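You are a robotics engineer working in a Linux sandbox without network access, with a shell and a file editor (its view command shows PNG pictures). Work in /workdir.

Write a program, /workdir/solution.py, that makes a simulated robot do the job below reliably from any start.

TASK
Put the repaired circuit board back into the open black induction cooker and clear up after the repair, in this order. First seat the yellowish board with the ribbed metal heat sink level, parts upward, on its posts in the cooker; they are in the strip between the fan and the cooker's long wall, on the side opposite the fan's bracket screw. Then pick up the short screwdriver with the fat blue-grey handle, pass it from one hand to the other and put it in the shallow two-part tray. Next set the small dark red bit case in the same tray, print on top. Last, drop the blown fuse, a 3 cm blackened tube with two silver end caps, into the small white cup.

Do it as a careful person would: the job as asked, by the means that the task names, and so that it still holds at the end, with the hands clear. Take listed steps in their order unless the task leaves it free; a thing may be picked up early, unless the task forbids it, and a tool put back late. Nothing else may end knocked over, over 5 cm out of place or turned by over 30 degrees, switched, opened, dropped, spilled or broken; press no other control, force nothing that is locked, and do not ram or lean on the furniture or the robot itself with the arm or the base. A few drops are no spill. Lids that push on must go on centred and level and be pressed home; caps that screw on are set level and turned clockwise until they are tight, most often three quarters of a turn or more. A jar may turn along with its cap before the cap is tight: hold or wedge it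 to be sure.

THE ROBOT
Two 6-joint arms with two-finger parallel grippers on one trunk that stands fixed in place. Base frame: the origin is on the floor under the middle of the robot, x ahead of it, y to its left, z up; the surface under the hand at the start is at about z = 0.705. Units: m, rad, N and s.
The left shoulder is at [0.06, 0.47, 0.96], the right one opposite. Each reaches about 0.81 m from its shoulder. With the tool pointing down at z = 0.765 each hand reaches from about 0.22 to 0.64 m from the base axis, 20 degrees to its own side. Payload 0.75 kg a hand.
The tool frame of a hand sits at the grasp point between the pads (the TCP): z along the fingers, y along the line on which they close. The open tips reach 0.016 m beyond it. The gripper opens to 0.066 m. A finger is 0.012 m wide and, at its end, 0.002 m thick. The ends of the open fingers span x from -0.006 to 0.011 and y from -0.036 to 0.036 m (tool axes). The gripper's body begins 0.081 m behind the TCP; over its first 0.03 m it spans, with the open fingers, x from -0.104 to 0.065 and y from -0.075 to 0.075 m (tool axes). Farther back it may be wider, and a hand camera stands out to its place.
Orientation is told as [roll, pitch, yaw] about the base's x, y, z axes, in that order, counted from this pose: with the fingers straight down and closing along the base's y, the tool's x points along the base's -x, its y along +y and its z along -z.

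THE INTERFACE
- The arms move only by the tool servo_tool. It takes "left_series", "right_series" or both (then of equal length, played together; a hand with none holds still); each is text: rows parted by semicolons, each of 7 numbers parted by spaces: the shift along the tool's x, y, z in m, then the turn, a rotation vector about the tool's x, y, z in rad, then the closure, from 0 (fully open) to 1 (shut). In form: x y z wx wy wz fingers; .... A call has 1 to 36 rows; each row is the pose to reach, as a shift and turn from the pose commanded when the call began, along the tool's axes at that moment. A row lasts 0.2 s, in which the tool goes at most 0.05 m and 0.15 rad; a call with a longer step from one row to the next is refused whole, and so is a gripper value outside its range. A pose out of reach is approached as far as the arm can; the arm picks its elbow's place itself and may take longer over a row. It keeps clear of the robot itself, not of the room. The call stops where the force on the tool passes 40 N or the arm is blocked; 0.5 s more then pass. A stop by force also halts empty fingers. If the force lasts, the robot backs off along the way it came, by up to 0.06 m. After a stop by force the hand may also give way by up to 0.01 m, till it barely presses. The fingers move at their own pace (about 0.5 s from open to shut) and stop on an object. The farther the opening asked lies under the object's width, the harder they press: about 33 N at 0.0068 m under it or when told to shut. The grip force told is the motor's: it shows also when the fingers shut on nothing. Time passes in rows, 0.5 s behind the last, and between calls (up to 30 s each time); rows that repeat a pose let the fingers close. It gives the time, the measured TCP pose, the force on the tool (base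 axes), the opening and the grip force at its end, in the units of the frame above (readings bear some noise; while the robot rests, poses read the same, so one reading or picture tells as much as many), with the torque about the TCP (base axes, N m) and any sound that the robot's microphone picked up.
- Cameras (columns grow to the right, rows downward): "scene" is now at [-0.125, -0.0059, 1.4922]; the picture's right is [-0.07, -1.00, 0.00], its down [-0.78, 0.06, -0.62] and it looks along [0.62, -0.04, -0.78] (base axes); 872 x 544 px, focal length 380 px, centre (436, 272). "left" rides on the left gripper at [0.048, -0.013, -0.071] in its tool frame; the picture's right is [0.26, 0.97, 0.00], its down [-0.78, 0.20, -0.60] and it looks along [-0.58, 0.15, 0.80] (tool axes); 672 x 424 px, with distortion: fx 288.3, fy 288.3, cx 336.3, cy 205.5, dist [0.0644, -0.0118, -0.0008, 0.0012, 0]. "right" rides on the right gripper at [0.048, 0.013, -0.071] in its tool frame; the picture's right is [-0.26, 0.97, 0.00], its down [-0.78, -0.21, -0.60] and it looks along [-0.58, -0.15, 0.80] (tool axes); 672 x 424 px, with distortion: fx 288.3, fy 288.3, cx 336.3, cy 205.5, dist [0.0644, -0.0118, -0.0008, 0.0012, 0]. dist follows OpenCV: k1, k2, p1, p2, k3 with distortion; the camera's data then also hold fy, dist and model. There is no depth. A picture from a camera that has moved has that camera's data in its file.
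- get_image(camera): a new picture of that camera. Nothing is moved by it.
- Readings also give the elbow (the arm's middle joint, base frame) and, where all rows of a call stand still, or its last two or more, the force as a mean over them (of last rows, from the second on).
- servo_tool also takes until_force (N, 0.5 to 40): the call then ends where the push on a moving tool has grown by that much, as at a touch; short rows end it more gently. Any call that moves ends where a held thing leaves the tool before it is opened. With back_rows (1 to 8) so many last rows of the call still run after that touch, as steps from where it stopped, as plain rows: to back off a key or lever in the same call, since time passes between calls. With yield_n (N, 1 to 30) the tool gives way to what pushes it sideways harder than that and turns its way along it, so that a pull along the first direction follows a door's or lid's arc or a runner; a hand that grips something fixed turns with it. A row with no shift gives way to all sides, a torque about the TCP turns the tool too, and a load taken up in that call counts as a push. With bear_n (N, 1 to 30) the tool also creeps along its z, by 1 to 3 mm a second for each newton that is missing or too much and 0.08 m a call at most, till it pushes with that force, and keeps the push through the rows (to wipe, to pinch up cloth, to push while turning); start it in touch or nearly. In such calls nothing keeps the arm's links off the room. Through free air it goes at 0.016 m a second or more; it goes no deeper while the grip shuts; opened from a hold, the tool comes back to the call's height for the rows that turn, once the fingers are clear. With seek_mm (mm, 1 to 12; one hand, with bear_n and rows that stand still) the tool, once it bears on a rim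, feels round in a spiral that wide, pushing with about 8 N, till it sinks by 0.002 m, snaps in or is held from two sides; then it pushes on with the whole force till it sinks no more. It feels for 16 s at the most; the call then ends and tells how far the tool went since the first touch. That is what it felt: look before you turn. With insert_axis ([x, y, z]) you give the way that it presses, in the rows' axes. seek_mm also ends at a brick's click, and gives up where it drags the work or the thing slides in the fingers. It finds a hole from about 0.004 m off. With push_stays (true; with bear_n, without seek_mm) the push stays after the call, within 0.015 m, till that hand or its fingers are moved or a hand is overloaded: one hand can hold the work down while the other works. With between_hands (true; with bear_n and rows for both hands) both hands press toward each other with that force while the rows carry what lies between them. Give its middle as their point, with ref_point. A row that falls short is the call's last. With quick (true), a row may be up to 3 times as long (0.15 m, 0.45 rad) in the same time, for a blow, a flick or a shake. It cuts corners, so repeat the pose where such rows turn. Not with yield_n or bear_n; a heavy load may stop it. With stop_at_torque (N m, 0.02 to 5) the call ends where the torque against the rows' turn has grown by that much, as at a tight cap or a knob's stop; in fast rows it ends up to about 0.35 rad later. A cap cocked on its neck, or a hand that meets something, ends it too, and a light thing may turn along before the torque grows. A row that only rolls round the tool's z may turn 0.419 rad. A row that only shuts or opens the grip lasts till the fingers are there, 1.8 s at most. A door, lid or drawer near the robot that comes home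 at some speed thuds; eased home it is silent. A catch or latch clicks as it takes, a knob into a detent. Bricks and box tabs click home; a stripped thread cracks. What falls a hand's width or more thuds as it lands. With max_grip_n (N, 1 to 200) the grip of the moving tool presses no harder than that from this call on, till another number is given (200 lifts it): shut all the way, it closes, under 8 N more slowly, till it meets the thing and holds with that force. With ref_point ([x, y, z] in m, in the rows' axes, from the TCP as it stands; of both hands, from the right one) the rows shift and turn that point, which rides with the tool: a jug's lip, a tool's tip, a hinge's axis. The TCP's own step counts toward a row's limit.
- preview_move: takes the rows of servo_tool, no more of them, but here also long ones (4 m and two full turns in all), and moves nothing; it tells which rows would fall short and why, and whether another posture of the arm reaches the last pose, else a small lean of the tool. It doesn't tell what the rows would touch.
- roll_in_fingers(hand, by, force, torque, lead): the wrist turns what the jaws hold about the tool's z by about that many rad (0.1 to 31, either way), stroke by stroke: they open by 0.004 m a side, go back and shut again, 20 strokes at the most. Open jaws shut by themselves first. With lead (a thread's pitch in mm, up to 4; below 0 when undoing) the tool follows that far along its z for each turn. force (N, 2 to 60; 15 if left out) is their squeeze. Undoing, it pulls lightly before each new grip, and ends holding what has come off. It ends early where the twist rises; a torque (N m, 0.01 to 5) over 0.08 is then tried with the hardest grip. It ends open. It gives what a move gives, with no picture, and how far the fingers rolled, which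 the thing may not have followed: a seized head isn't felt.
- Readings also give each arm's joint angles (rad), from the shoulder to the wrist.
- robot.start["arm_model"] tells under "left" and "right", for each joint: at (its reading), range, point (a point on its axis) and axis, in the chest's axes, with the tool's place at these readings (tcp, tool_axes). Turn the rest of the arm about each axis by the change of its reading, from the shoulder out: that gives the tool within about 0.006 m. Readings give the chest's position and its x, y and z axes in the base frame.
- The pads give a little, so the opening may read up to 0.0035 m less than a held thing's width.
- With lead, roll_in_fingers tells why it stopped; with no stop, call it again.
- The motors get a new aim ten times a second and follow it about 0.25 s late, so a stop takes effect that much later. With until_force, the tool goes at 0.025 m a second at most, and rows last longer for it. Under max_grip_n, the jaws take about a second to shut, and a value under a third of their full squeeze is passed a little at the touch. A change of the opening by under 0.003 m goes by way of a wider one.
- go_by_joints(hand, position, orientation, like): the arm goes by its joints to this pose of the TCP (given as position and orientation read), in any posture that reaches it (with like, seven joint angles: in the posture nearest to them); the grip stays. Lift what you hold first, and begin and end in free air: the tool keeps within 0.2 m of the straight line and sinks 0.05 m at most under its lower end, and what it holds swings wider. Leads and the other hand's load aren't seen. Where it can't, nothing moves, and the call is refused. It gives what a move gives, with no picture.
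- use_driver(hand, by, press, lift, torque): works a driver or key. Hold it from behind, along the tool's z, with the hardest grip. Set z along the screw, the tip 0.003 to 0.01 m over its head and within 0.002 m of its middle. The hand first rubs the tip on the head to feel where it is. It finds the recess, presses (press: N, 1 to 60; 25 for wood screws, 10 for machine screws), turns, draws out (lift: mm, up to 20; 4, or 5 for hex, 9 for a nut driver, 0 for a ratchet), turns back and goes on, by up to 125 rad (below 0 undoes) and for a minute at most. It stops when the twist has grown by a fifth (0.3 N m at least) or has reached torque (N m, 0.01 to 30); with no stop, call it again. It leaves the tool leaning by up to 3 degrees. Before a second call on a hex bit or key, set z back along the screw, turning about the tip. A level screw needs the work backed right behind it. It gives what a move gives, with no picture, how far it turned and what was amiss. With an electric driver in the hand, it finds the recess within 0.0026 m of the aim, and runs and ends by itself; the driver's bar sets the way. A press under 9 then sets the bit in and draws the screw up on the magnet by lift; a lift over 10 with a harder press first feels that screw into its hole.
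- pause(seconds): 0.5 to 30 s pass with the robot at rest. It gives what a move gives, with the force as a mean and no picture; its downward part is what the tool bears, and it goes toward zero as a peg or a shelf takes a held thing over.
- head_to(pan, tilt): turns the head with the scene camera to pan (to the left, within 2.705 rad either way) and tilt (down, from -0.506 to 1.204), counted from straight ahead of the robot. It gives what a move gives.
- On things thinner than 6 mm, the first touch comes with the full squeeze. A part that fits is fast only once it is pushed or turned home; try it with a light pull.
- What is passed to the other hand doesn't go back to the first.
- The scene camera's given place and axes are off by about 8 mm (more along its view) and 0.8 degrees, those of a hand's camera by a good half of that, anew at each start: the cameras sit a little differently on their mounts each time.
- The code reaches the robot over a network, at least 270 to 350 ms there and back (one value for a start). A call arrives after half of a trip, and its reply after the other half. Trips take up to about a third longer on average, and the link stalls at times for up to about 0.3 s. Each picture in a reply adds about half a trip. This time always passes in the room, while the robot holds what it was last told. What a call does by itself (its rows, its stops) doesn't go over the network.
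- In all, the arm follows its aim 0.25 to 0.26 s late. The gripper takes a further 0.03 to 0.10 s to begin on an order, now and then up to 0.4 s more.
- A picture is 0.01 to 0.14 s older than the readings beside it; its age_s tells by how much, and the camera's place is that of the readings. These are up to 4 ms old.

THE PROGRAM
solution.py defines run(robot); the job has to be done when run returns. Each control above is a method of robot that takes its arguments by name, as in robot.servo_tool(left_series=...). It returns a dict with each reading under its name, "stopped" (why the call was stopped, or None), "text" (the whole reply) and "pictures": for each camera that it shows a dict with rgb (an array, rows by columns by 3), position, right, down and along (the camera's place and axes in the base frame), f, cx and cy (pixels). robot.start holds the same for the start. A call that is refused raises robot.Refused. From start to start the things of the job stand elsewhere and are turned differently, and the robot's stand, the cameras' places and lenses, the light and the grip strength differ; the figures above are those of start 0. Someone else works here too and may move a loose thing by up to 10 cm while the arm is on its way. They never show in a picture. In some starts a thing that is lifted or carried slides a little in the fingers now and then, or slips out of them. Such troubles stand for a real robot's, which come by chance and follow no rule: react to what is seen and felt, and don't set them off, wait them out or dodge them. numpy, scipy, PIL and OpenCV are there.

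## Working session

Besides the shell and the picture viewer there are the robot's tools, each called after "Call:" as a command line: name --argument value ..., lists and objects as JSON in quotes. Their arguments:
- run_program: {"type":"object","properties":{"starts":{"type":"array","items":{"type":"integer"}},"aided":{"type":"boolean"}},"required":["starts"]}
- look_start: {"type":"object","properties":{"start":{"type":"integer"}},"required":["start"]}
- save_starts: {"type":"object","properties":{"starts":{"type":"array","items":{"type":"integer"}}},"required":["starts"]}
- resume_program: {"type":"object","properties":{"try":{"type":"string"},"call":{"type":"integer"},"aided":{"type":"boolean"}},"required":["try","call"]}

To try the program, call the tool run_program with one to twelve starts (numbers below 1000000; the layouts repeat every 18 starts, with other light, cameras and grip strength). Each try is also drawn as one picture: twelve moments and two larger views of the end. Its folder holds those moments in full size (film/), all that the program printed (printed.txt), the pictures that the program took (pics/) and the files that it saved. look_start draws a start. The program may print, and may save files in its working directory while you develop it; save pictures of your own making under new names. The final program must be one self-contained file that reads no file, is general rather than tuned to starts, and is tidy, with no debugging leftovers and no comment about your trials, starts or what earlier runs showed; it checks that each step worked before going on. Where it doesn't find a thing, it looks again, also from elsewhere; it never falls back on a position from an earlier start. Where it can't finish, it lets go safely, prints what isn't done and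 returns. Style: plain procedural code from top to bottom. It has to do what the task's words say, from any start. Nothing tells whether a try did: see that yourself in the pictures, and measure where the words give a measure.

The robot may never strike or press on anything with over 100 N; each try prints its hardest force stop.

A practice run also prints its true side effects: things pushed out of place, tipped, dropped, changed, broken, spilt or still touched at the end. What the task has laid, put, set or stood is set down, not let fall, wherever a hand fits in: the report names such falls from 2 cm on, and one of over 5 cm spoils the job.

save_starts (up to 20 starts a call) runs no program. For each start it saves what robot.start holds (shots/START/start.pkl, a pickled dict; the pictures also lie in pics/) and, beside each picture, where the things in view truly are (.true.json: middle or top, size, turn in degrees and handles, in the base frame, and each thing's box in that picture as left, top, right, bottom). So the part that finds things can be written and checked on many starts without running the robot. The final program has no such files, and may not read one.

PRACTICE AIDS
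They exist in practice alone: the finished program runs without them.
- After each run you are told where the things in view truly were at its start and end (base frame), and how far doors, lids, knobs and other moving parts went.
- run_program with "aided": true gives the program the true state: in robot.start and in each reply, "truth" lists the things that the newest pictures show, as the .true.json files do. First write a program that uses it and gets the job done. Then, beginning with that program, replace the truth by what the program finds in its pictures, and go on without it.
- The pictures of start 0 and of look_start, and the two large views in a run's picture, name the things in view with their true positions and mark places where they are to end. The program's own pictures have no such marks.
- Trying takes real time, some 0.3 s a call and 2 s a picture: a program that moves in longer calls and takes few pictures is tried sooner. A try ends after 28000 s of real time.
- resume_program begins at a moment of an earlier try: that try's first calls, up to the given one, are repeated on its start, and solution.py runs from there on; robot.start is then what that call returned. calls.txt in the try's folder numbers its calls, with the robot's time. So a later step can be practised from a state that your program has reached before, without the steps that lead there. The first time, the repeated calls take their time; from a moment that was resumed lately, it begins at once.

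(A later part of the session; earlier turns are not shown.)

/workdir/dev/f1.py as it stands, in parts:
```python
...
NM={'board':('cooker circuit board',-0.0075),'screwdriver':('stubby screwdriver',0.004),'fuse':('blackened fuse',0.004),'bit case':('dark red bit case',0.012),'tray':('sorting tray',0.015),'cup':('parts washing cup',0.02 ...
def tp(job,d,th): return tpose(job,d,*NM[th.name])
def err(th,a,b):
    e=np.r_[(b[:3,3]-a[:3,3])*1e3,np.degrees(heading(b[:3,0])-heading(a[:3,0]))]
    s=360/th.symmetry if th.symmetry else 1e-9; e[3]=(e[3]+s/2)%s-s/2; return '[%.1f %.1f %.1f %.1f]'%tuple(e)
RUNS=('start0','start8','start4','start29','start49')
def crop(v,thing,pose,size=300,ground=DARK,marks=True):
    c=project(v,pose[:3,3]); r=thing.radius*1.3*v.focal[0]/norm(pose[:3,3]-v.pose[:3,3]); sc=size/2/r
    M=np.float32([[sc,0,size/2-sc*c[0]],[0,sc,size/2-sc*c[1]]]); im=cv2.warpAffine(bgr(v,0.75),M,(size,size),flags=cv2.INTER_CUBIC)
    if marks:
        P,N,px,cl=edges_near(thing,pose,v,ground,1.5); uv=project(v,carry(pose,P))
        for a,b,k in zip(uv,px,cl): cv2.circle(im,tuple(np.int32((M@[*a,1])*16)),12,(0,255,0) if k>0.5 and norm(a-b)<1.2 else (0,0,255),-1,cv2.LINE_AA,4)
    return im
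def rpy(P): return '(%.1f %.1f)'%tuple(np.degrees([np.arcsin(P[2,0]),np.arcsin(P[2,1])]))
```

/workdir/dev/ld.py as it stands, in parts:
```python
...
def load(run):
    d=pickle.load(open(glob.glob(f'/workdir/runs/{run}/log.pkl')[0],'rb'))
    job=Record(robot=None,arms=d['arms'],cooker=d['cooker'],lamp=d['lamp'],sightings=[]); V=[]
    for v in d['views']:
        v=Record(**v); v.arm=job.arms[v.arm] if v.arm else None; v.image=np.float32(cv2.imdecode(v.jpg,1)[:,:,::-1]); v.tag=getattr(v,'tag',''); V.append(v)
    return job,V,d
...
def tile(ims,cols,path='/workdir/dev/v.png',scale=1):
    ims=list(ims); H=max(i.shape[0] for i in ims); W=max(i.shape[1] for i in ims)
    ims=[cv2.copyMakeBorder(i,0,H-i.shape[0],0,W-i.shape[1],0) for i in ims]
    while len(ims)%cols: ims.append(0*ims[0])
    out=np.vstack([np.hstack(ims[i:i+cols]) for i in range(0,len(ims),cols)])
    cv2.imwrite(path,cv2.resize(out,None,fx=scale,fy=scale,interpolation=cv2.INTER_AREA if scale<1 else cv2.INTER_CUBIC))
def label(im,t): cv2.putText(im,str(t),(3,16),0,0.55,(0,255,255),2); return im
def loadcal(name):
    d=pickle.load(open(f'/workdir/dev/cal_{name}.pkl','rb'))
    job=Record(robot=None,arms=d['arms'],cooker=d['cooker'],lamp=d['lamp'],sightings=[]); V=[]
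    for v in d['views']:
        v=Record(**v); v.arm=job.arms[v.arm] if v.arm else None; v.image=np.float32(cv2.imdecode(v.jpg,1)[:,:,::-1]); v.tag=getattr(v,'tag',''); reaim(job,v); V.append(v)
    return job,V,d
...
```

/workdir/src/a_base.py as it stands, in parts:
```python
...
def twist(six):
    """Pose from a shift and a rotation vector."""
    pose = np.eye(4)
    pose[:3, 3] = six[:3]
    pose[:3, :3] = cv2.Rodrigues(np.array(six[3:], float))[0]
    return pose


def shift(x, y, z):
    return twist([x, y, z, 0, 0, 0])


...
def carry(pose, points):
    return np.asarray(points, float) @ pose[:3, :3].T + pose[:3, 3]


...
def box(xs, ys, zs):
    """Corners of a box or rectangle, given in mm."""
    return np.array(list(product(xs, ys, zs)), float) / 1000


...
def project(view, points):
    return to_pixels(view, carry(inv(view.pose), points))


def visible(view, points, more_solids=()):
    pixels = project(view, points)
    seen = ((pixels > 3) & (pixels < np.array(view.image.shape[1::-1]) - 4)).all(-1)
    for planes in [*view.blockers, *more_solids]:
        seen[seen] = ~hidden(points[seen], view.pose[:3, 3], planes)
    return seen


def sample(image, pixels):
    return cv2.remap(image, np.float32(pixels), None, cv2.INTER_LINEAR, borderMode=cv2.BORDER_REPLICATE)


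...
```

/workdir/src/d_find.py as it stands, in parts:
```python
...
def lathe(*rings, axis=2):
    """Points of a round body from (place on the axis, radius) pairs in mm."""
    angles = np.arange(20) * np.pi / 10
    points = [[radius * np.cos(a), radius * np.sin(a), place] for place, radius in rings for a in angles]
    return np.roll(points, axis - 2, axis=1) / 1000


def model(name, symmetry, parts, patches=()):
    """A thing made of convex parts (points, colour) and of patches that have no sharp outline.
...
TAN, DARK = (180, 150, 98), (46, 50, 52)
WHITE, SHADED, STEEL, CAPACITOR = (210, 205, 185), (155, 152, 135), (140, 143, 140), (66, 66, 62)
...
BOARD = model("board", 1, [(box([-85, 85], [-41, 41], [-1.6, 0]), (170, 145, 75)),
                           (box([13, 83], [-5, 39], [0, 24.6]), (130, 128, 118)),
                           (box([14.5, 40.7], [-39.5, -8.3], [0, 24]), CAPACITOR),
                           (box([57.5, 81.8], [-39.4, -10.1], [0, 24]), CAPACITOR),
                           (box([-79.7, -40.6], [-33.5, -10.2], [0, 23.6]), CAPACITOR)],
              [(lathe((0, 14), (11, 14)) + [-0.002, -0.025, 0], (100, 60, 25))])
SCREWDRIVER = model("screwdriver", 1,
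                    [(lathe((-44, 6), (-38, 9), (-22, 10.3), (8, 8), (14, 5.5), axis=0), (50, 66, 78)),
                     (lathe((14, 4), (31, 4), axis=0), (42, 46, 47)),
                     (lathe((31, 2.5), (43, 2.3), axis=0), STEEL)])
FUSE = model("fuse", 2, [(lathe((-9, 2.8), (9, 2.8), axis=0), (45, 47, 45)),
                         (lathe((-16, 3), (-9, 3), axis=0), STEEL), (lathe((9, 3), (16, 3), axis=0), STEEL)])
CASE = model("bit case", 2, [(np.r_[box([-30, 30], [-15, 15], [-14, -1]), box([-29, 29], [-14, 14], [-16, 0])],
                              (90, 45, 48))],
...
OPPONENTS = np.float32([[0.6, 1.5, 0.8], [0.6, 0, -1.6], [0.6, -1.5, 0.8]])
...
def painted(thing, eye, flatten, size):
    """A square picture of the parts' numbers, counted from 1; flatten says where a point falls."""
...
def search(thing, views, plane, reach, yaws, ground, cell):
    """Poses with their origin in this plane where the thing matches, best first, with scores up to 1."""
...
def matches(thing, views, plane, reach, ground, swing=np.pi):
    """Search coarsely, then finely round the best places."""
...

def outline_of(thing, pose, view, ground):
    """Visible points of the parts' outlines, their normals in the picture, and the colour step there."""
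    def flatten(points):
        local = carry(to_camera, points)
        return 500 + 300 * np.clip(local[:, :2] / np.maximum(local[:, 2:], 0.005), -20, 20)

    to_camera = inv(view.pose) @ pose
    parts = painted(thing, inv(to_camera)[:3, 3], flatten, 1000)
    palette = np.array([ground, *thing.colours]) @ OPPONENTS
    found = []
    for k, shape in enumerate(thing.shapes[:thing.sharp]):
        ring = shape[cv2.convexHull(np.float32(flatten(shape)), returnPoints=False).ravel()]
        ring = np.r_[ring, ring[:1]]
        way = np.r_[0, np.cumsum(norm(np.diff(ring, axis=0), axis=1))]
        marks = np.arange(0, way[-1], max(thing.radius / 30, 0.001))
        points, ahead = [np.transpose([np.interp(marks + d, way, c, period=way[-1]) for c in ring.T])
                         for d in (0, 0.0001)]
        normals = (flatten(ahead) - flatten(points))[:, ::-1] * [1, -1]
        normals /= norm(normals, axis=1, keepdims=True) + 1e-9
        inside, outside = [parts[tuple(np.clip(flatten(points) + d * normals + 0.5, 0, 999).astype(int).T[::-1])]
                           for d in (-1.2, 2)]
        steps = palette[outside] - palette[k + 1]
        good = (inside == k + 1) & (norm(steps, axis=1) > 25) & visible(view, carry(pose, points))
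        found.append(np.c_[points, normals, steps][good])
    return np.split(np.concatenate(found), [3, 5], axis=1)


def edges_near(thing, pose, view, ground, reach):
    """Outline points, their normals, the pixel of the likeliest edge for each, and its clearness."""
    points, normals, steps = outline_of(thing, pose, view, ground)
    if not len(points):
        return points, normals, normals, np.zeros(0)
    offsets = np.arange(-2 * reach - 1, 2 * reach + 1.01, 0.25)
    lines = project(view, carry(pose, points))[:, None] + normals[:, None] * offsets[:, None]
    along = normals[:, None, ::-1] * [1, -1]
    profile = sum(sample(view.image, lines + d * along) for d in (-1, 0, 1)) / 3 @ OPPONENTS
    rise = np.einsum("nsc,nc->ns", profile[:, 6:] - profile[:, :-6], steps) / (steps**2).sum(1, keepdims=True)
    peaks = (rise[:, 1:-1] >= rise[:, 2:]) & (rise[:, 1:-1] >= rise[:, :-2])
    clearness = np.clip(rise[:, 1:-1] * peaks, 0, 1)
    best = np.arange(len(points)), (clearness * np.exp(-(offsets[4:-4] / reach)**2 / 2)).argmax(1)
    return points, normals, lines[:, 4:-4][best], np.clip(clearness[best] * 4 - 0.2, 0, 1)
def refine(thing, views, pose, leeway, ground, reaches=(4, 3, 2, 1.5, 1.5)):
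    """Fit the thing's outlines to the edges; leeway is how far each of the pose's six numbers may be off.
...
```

View /workdir/dev/v.png

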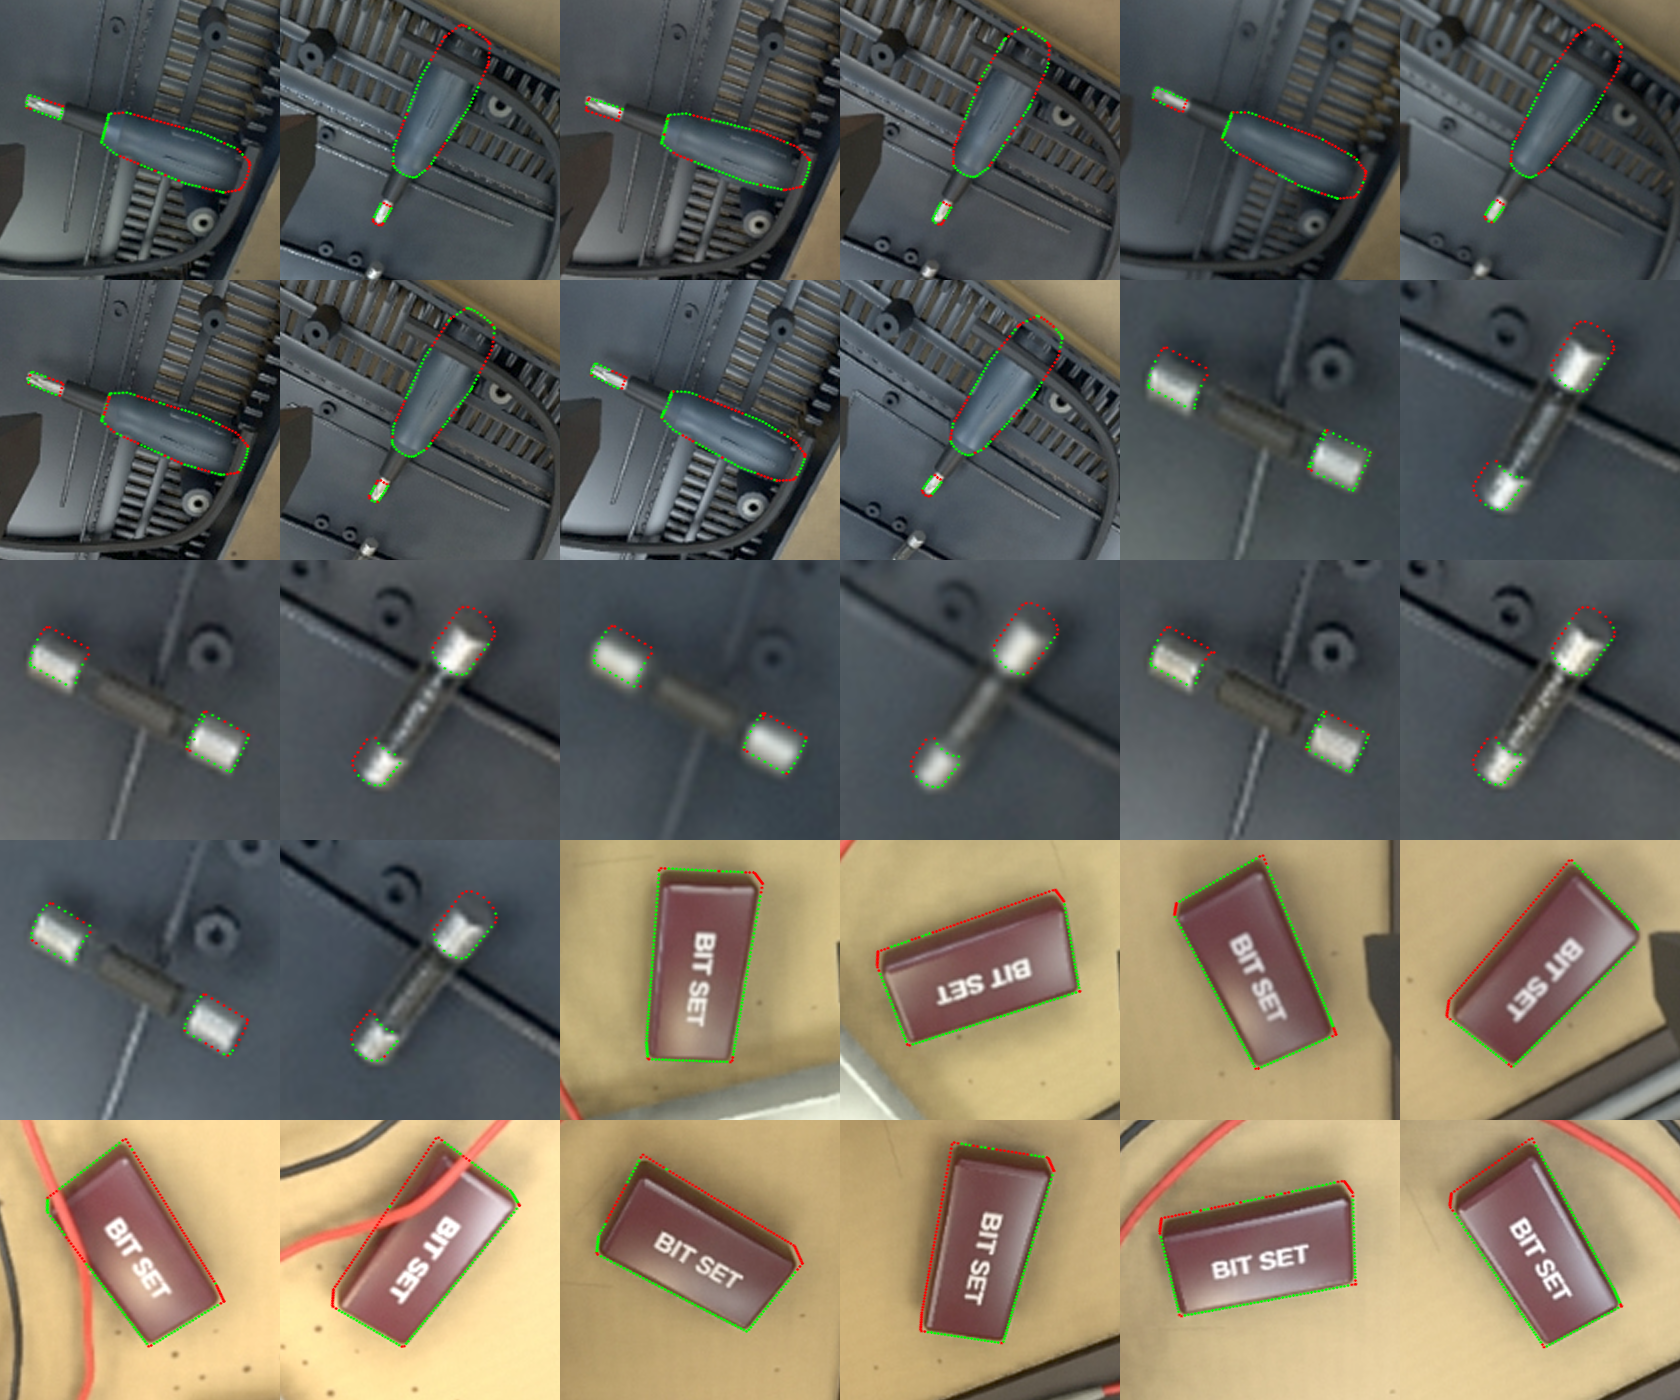

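```bash
cd /workdir; python - <<'EOF'
s=open('src/d_find.py').read()
a=s.index('FUSE = model'); b=s.index('CASE = model')
s=s[:a]+'''FUSE = model("fuse", 2, [(lathe((-9, 2.8), (9, 2.8), axis=0), (54, 54, 48)),
                         *[(np.r_[box([9 * end, 15.5 * end], [-2.6, 2.6], [1]), box([9 * end, 15.5 * end], [-1, 1], [3])],
                            STEEL) for end in (1, -1)]])
'''+s[b:]
s+='''

def best_fit(thing, views, plane, reach, ground, leeway, swing=np.pi):
    """The likeliest pose near a place, and a score that counts both colours and edges."""
    fits = []
    starts = [found for view in views for found in matches(thing, [view], plane, reach, ground, swing)]
    for _, start in sorted(starts, key=lambda found: -found[0]):
        if all(norm(start[:3, 3] - pose[:3, 3]) > 0.004 for _, pose in fits):
            edges, pose = refine(thing, views, start, leeway, ground)
            colours = search(thing, views, pose, 0, [0], ground, max(thing.radius / 27, 0.0008))[0][0]
            fits.append((colours + edges / 2, pose))
    return sorted(fits, key=lambda fit: -fit[0])
'''
open('src/d_find.py','w').write(s)
EOF
cat > dev/f8.py <<'EOF'
exec(open('/workdir/dev/f1.py').read())
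rng=np.random.default_rng(0); D={nm:loadcal(nm) for nm in RUNS}; ims=[]
for th in eval(sys.argv[1]):
  print(th.name)
  for nm,(job,V,d) in D.items():
    n=NM[th.name][0]; vs=[v for v in V if v.tag==n]
    if not vs: continue
    g=DARK if th in (BOARD,SCREWDRIVER,FUSE) else TAN; P=tp(job,d,th); o=[]; t=time.time()
    for use in ([vs[0]],[vs[-1]],vs[:2]):
        R=best_fit(th,use,shift(*(P[:3,3]+[*rng.uniform(-.05,.05,2),0])),0.11,g,np.array([.003,.003,.002,.01,.01 if th is not FUSE else 0.3,.05]))
        T=[x for x in R if norm(x[1][:3,3]-P[:3,3])<0.012]; Fa=[x for x in R if norm(x[1][:3,3]-P[:3,3])>0.012]
        o.append(('%.2f'%T[0][0] if T else 'MISS')+(' / %.2f'%Fa[0][0] if Fa else ' '*7))
        if Fa: ims.append(label(crop(use[-1],th,Fa[0][1],220,g),o[-1]))
    print('  %-8s'%nm,' | '.join(o),err(th,P,T[0][1]) if T else '',rpy(T[0][1]) if T else '','%.0fs'%(time.time()-t))
tile(ims,8,'dev/v%s.png'%sys.argv[2])
EOF
export OMP_NUM_THREADS=1 OPENBLAS_NUM_THREADS=1; python dev/f8.py "SCREWDRIVER," 1 > /tmp/a.txt & python dev/f8.py "FUSE," 2 > /tmp/b.txt; wait; cat /tmp/a.txt /tmp/b.txt; python -c "
import cv2,numpy as np;cv2.imwrite('dev/v.png',np.vstack([cv2.imread('dev/v%d.png'%k) for k in (1,2)]))"
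```

```text
screwdriver
  start0   0.80 / 0.69 | MISS / 0.66 | 0.79 / 0.70 [1.0 0.1 -0.4 -1.3] (-0.6 0.0) 14s
  start8   0.81 / 0.67 | 0.73 / 0.66 | 0.75 / 0.67 [-0.6 -0.6 -0.0 1.6] (-0.2 0.0) 16s
  start4   0.78 / 0.65 | 0.74 / 0.62 | 0.74 / 0.64 [0.9 0.1 0.1 -1.5] (-0.4 0.0) 17s
  start29  0.80 / 0.66 | 0.77 / 0.66 | 0.75 / 0.65 [0.9 0.4 -0.1 -1.5] (-0.5 0.0) 18s
  start49  0.86 / 0.67 | 0.76 / 0.66 | 0.77 / 0.69 [0.8 0.4 0.7 -1.5] (-0.5 0.0) 18s
fuse
  start0   1.14        | 0.97 / 0.73 | 1.06 / 0.72 [0.2 0.1 -1.0 -5.2] (13.0 -0.1) 8s
  start8   1.13        | 0.98 / 0.83 | 1.06 / 0.80 [-0.1 -0.8 -1.0 -3.7] (13.9 -0.2) 7s
  start4   1.13        | 1.05 / 0.72 | 1.11 / 0.66 [0.5 0.1 -1.2 -3.9] (13.9 -0.4) 7s
  start29  1.19        | 1.06 / 0.75 | 1.09 / 0.74 [0.3 0.2 -1.1 -5.2] (12.8 -0.3) 10s
  start49  1.15        | 1.18 / 0.73 | 1.12 / 0.73 [0.5 0.4 -0.5 -3.1] (14.3 -0.6) 10s
```

View /workdir/dev/v.png

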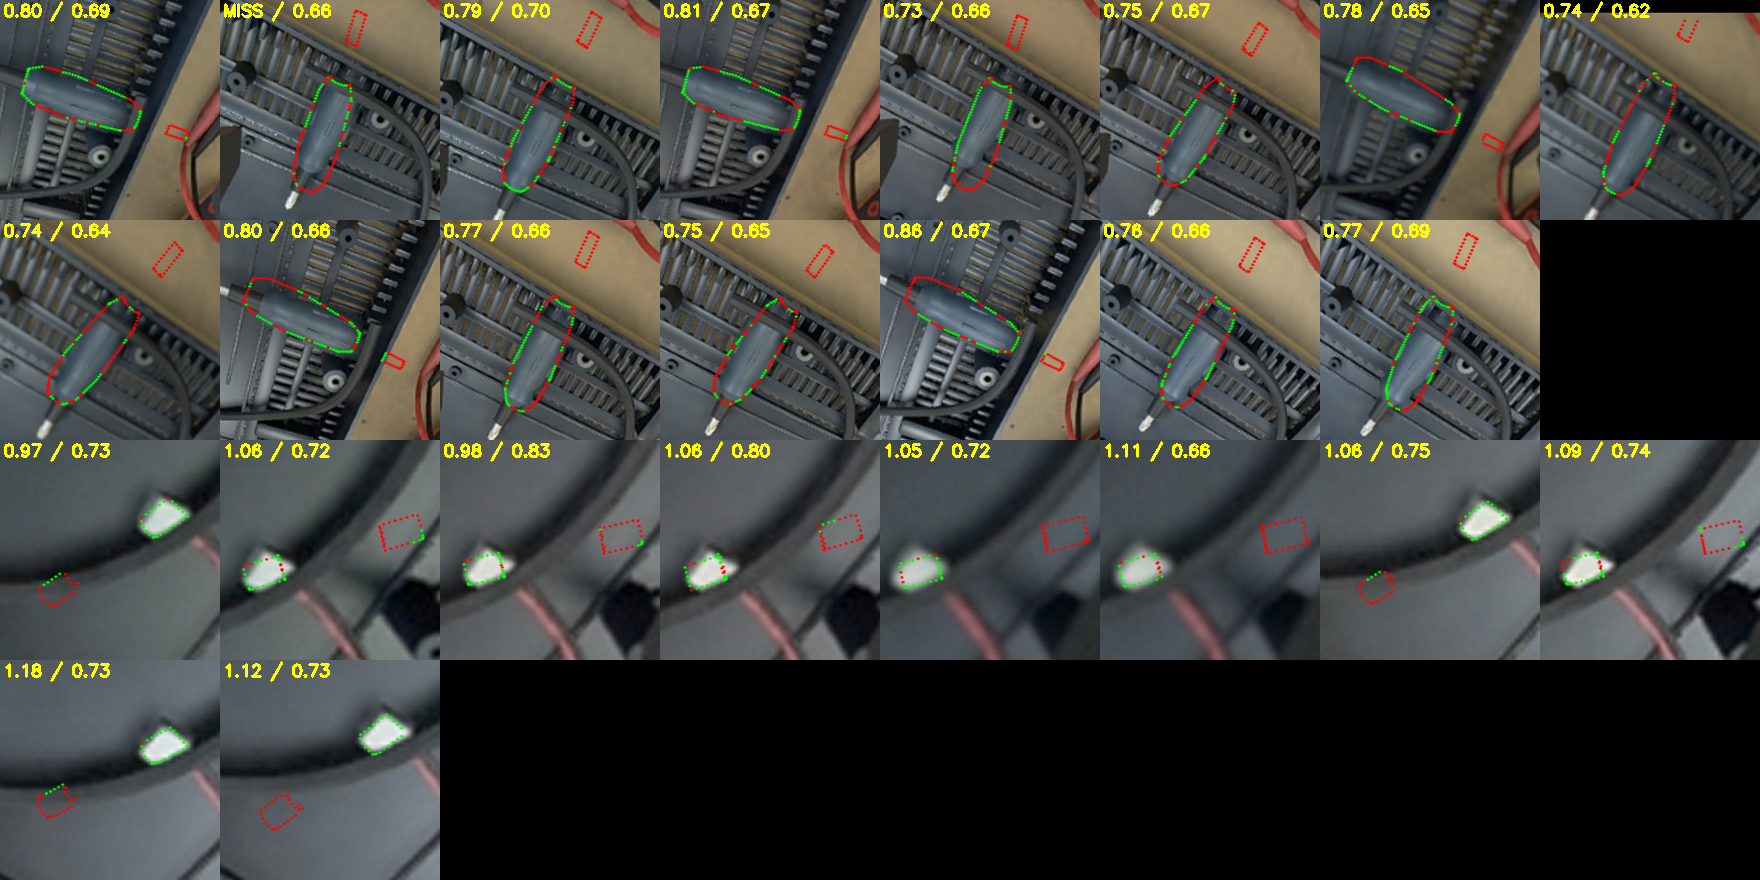

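```bash
cd /workdir; python - <<'EOF'
s=open('src/d_find.py').read()
a=s.index('def outline_of'); b=s.index('def best_fit')
s=s[:a]+'''def outline_of(thing, pose, view, ground):
    """Visible points of the parts' outlines, with their normals in the picture, colour steps and parts."""
    def flatten(points):
        local = carry(to_camera, points)
        return 500 + 300 * np.clip(local[:, :2] / np.maximum(local[:, 2:], 0.005), -20, 20)

    to_camera = inv(view.pose) @ pose
    parts = painted(thing, inv(to_camera)[:3, 3], flatten, 1000)
    palette = np.array([ground, *thing.colours]) @ OPPONENTS
    found = []
    for k, shape in enumerate(thing.shapes[:thing.sharp], 1):
        ring = shape[cv2.convexHull(np.float32(flatten(shape)), returnPoints=False).ravel()]
        ring = np.r_[ring, ring[:1]]
        way = np.r_[0, np.cumsum(norm(np.diff(ring, axis=0), axis=1))]
        marks = np.arange(0, way[-1], max(thing.radius / 30, 0.001))
        points, ahead = [np.transpose([np.interp(marks + d, way, c, period=way[-1]) for c in ring.T])
                         for d in (0, 0.0001)]
        normals = (flatten(ahead) - flatten(points))[:, ::-1] * [1, -1]
        normals /= norm(normals, axis=1, keepdims=True) + 1e-9
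        inside, outside = [parts[tuple(np.clip(flatten(points) + d * normals + 0.5, 0, 999).astype(int).T[::-1])]
                           for d in (-1.2, 2)]
        steps = palette[outside] - palette[k]
        good = (inside == k) & (norm(steps, axis=1) > 25) & visible(view, carry(pose, points))
        found.append(np.c_[points, normals, steps, inside][good])
    found = np.concatenate(found)
    return Record(view=view, points=found[:, :3], normals=found[:, 3:5], steps=found[:, 5:8], parts=found[:, 8])


def add_edges(outline, pose, reach):
    """Give each point of an outline the pixel of the likeliest edge near it, and that edge's clearness."""
    view, normals, steps = outline.view, outline.normals[:, None], outline.steps
    offsets = np.arange(-2 * reach - 1, 2 * reach + 1.01, 0.25)
    lines = project(view, carry(pose, outline.points))[:, None] + normals * offsets[:, None]
    profile = sum(sample(view.image, lines + normals[..., ::-1] * [d, -d]) for d in (-1, 0, 1)) / 3 @ OPPONENTS
    rise = np.einsum("nsc,nc->ns", profile[:, 6:] - profile[:, :-6], steps) / (steps**2).sum(1, keepdims=True)
    peaks = (rise[:, 1:-1] >= rise[:, 2:]) & (rise[:, 1:-1] >= rise[:, :-2])
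    clearness = np.clip(rise[:, 1:-1] * peaks, 0, 1)
    best = np.arange(len(lines)), (clearness * np.exp(-(offsets[4:-4] / reach)**2 / 2)).argmax(1)
    outline.pixels, outline.clearness = lines[:, 4:-4][best], np.clip(clearness[best] * 4 - 0.2, 0, 1)
    return outline


def refine(thing, views, pose, leeway, ground, reaches=(4, 3, 2, 1.5, 1.5)):
    """Fit the thing's outlines to the edges; leeway is how far each of the pose's six numbers may be off.

    Returns a score up to 1, which is low where any part lacks its edges, and the pose.
    """
    def misses(change):
        moved = pose @ twist(change * leeway)
        return np.concatenate([((project(o.view, carry(moved, o.points)) - o.pixels) * o.normals).sum(1)
                               for o in outlines])

    def misfit(change):
        miss = misses(change)
        return np.r_[miss * np.sqrt(clearness / (1 + (3 * miss / reach)**2)**0.75), change]

    change, fitted = np.zeros(6), pose
    for reach in reaches:
        outlines = [outline_of(thing, fitted, view, ground) for view in views]
        outlines = [add_edges(outline, fitted, reach) for outline in outlines if len(outline.points)]
        if not outlines:
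            return 0.0, pose
        clearness = np.concatenate([outline.clearness for outline in outlines])
        change = least_squares(misfit, change, method="lm", xtol=1e-3).x
        fitted = pose @ twist(change * leeway)
    hits, parts = clearness * (abs(misses(change)) < 1.3), np.concatenate([o.parts for o in outlines])
    shares = [(hits[parts == k].sum() + 0.4) / ((parts == k).sum() + 2) for k in np.unique(parts)]
    return np.exp(np.mean(np.log(shares))) * len(hits) / (len(hits) + 10), fitted


'''+s[b:]
s=s.replace("colours + edges / 2","(colours + edges) / 2")
open('src/d_find.py','w').write(s)
s=open('dev/f1.py').read()
s=s.replace("        P,N,px,cl=edges_near(thing,pose,v,ground,1.5); uv","        o=outline_of(thing,pose,v,ground)\n        if not len(o.points): return im\n        add_edges(o,pose,1.5); P,px,cl=o.points,o.pixels,o.clearness; uv")
open('dev/f1.py','w').write(s)
EOF
export OMP_NUM_THREADS=1 OPENBLAS_NUM_THREADS=1; python dev/f8.py "SCREWDRIVER,CUP,TRAY" 1 > /tmp/a.txt & python dev/f8.py "FUSE,BOARD" 2 > /tmp/b.txt; wait; cat /tmp/a.txt /tmp/b.txt
```

```text
screwdriver
  start0   0.60 / 0.30 | MISS / 0.33 | 0.56 / 0.33 [0.9 -0.1 -1.3 -1.4] (-0.2 0.0) 19s
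  start8   0.57 / 0.34 | 0.45 / 0.31 | 0.51 / 0.30 [-0.5 -0.5 0.2 1.9] (-0.1 0.0) 18s
  start4   0.51 / 0.33 | 0.40 / 0.30 | 0.52 / 0.30 [0.9 -0.1 0.0 -1.4] (-0.3 0.0) 17s
  start29  0.57 / 0.38 | 0.39 / 0.34 | 0.48 / 0.33 [0.8 0.4 -0.1 -1.6] (-0.4 0.0) 19s
  start49  0.60 / 0.41 | 0.40 / 0.35 | 0.54 / 0.35 [0.8 0.3 0.6 -1.5] (-0.4 0.0) 18s
cup
  start0   0.54 / 0.27 | 0.53        | 0.53 / 0.22 [-1.4 -1.0 2.1 0.0] (0.6 -0.4) 4s
  start8   0.54        | 0.59 / 0.12 | 0.53 / 0.26 [-1.3 -1.5 1.2 -0.0] (0.5 -0.8) 5s
  start4   0.55 / 0.22 | 0.58        | 0.52 / 0.19 [-1.6 -0.9 2.6 -0.0] (0.8 -0.4) 4s
  start29  0.55 / 0.26 | 0.49 / 0.24 | 0.49 / 0.22 [-1.7 -0.3 1.8 -0.0] (0.1 -0.5) 9s
  start49  0.58 / 0.28 | 0.55        | 0.54 / 0.20 [-0.1 -0.5 2.5 0.0] (0.6 -1.1) 3s
tray
  start0   0.71        | 0.65        | 0.54        [-3.0 -0.6 0.1 -0.4] (0.1 1.7) 5s
  start8   0.76        | 0.52        | 0.58        [-2.6 -0.5 -0.2 0.1] (0.2 2.1) 5s
  start4   0.75        | 0.75        | 0.76        [-3.0 -0.6 2.0 0.4] (-0.4 0.6) 5s
  start29  0.57        | 0.49        | 0.58        [-2.8 -0.2 1.1 -0.1] (0.3 1.0) 5s
  start49  0.64        | 0.55        | 0.62        [-2.1 1.4 -0.7 -0.8] (0.5 -0.2) 5s
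fuse
  start0   0.71        | 0.62 / 0.43 | 0.68 / 0.41 [0.3 0.0 -0.9 -6.5] (12.9 0.1) 9s
  start8   0.70        | 0.61 / 0.49 | 0.66 / 0.44 [1.1 -0.8 -0.7 -2.1] (12.1 -0.4) 9s
  start4   0.71        | 0.63 / 0.35 | 0.65 / 0.32 [0.3 0.0 -0.2 -5.9] (12.0 -0.2) 8s
  start29  0.73        | 0.63 / 0.38 | 0.70 / 0.42 [-0.0 0.2 -0.9 -5.3] (11.0 -0.3) 9s
  start49  0.71        | 0.72 / 0.37 | 0.69 / 0.39 [0.1 0.4 -0.3 -5.4] (12.7 -0.3) 8s
board
  start0   0.76 / 0.33 | 0.68        | 0.76 / 0.36 [-0.7 0.0 0.5 -0.6] (-0.2 -0.1) 10s
  start8   0.70 / 0.22 | 0.66 / 0.30 | 0.72 / 0.29 [-0.8 -0.8 0.6 -0.6] (-0.3 0.0) 13s
  start4   0.77 / 0.31 | 0.55        | 0.79 / 0.33 [-0.5 0.1 0.9 -0.6] (-0.2 -0.1) 10s
  start29  0.67 / 0.29 | 0.61 / 0.27 | 0.71 / 0.32 [-0.8 0.3 0.9 -0.6] (-0.3 0.1) 15s
  start49  0.72 / 0.31 | 0.68        | 0.76 / 0.35 [-0.5 0.4 0.3 -0.5] (-0.2 0.1) 11s
```

```bash
cd /workdir; ls runs/008_start4/pics | wc -l; ls runs/008_start4/pics | head -8; head -12 runs/008_start4/calls.txt; grep -c servo runs/008_start4/calls.txt; cat runs/008_start4/printed.txt; python - <<'EOF'
import pickle
d=pickle.load(open('shots/0/start.pkl','rb')); print(d.keys()); print(d['text'][:1500])
EOF
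cat dev/plan2.py | head -40
```

```text
64
000_left.json
000_left.png
000_right.json
000_right.png
000_scene.json
000_scene.png
007_scene.json
007_scene.png
1 1.6 s servo_tool
2 4.6 s servo_tool
3 6.0 s servo_tool
4 9.1 s servo_tool
5 10.4 s head_to
6 10.7 s get_image
7 14.6 s servo_tool
8 14.9 s get_image
9 17.9 s servo_tool
10 18.3 s get_image
11 21.5 s servo_tool
12 21.8 s get_image
36
dict_keys(['stopped', 'text', 'time', 'left_position', 'left_orientation', 'left_ft_force', 'left_wrist_torque', 'left_opening', 'left_grasp_force', 'left_joint angles', 'left_elbow', 'right_position', 'right_orientation', 'right_ft_force', 'right_wrist_torque', 'right_opening', 'right_grasp_force', 'right_joint angles', 'right_elbow', 'chest position', 'chest axes', 'head pan, tilt', 'pictures', 'arm_model'])
time: 0.0
left_position: [0.3315, 0.1253, 1.0227]
left_orientation: [0.01, 0.009, 0.0]
left_ft_force: [-0.9, -0.5, 0.2]
left_wrist_torque: [0.0, -0.01, -0.01]
left_opening: 0.0661
left_grasp_force: 0.0
left_joint angles: [0.904, 0.286, 0.0, 1.314, 0.0, 1.557, 0.902]
left_elbow: [0.1463, 0.3584, 1.2312]
right_position: [0.3793, -0.1762, 0.9911]
right_orientation: [-0.009, 0.009, 0.002]
right_ft_force: [-0.2, -0.2, 0.8]
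right_wrist_torque: [0.01, 0.03, 0.01]
right_opening: 0.0659
right_grasp_force: 0.0
right_joint angles: [0.745, 0.278, 0.0, 1.431, -0.002, 1.445, 0.742]
right_elbow: [0.165, -0.3725, 1.233]
chest position: [0.0, -0.0, 0.96]
chest axes: [[1.0, -0.0002, 0.0], [0.0002, 1.0, 0.0], [0.0, 0.0, 1.0]]
head pan, tilt: [-0.072, 0.897]
exec(open('/workdir/src/a_base.py').read())
import pickle
np.set_printoptions(precision=2,suppress=True,linewidth=200)
class Rb: start=pickle.load(open('/workdir/shots/0/start.pkl','rb'))
job=set_up(Rb)
L=np.array([[120.8,168.8,0],[121.8,21.3,0],[121.4,-170.1,0],[-121.4,-166.7,0],[-123.7,10.6,0],[-120.8,168,0],[-7.1,164.7,0],[-24.2,-66.7,-1.9]])/1000
LAY=[(0,0),(0,.05),(.05,0),(.1,-.05),(.1,.05)]
SW=np.array([-0.40,0,0.92]); SW/=norm(SW)
def lookpose(arm,target,yaw,lx,ly,dist):
    R=turn(x=ly,y=-lx)@turn(z=yaw)@DOWN
    p=placed(R,target-carry(R,[0.048,0,-0.071]+dist*SW))
    w=p[:3,3]-0.2*p[:3,2]-arm.shoulder; ex=norm(w)-0.56
    if ex>0: p=shift(*(-ex*1.03*np.r_[w[:2],0]/norm(w[:2])))@p
    return p
def ok(arm,p,d):
    q=joints_for(arm,p)
    if (q<JOINT_LOW+0.15).any() or (q>JOINT_HIGH-[0,0,0,1.5,0,0.6]).any() or q[3]<-1.4 or q[5]<-2.3 or p[2,3]<0.845: return False
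    X=carry(p,[[-0.085,0,-0.105],[0,0.06,-0.1],[0,-0.06,-0.1],[0,0,-0.2],[0,0,-0.15]])
    return (np.hypot(np.maximum(norm(X[:,:2]-[0.605+d[0],-0.235+d[1]],axis=1)-0.09,0),np.maximum(0.975-X[:,2],0))>0.09).all()
def J(f,n=15): 
    f0=f(np.zeros(n)); return np.array([(f(1e-3*ARM_ERROR*np.eye(n)[i])-f0).ravel()*1e3 for i in range(n)]).T
rng=np.random.default_rng(1)

W=[]
for h in SIDES:
    arm=job.arms[h]; s=arm.side
    for d in LAY:
        o=np.r_[d,0]; ws=[(shift(*(o+[0.468,-0.013,0.745]))@turn(y=-0.45)@DOWN,1),(shift(*(o+[0.42,-0.04,0.77]))@turn(z=-0.45)@turn(y=-0.4)@DOWN,1),(shift(0.35,0,0.85)@turn(x=-s*1.1)@DOWN,0.5)]
        ws+=[(shift(*(o+[0.375,0.17,0.72]))@turn(z=-1.57)@DOWN,1),(shift(*(o+[0.57,0.19,0.76]))@turn(y=-0.55)@DOWN,0.3)] if s>0 else [(shift(*(o+[0.46,-0.21,0.72]))@turn(y=-0.3)@DOWN,0.7),(shift(*(o+[0.35,-0.2,0.72]))@turn(z=1)@DOWN,0.7)]
        W.append([(J(lambda e:true_pose(arm,joints_for(arm,p),e)[:3,3]),w) for p,w in ws])
C=[]; CASES=[(job.arms[h],d) for h in SIDES for d in LAY]
def P(arm,d,c):
    ck=shift(0.4026+d[0],0.084+d[1],0.739)@turn(z=0.035); s=arm.side
    return ck,lookpose(arm,carry(ck,[c[0],c[1]*s,0]),c[2]*s,c[3],c[4]*s,c[5])
while len(C)<400:
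    c=(rng.choice([-0.1,-0.05,0,0.05]),rng.choice([-0.1,-0.05,0,0.05,0.1,0.15]),np.round(rng.uniform(-2.2,1.2),1),np.round(rng.uniform(-0.2,0.6),1),np.round(rng.uniform(-0.6,0.6),1),0.26)
    if np.hypot(c[3],c[4])>0.65 or not all(ok(arm,P(arm,d,c)[1],d) for arm,d in CASES[::-1]): continue
    Vs=[]
    for arm,d in CASES[::-1]:
        ck,p=P(arm,d,c); q=joints_for(arm,p); X=carry(ck,L)
```

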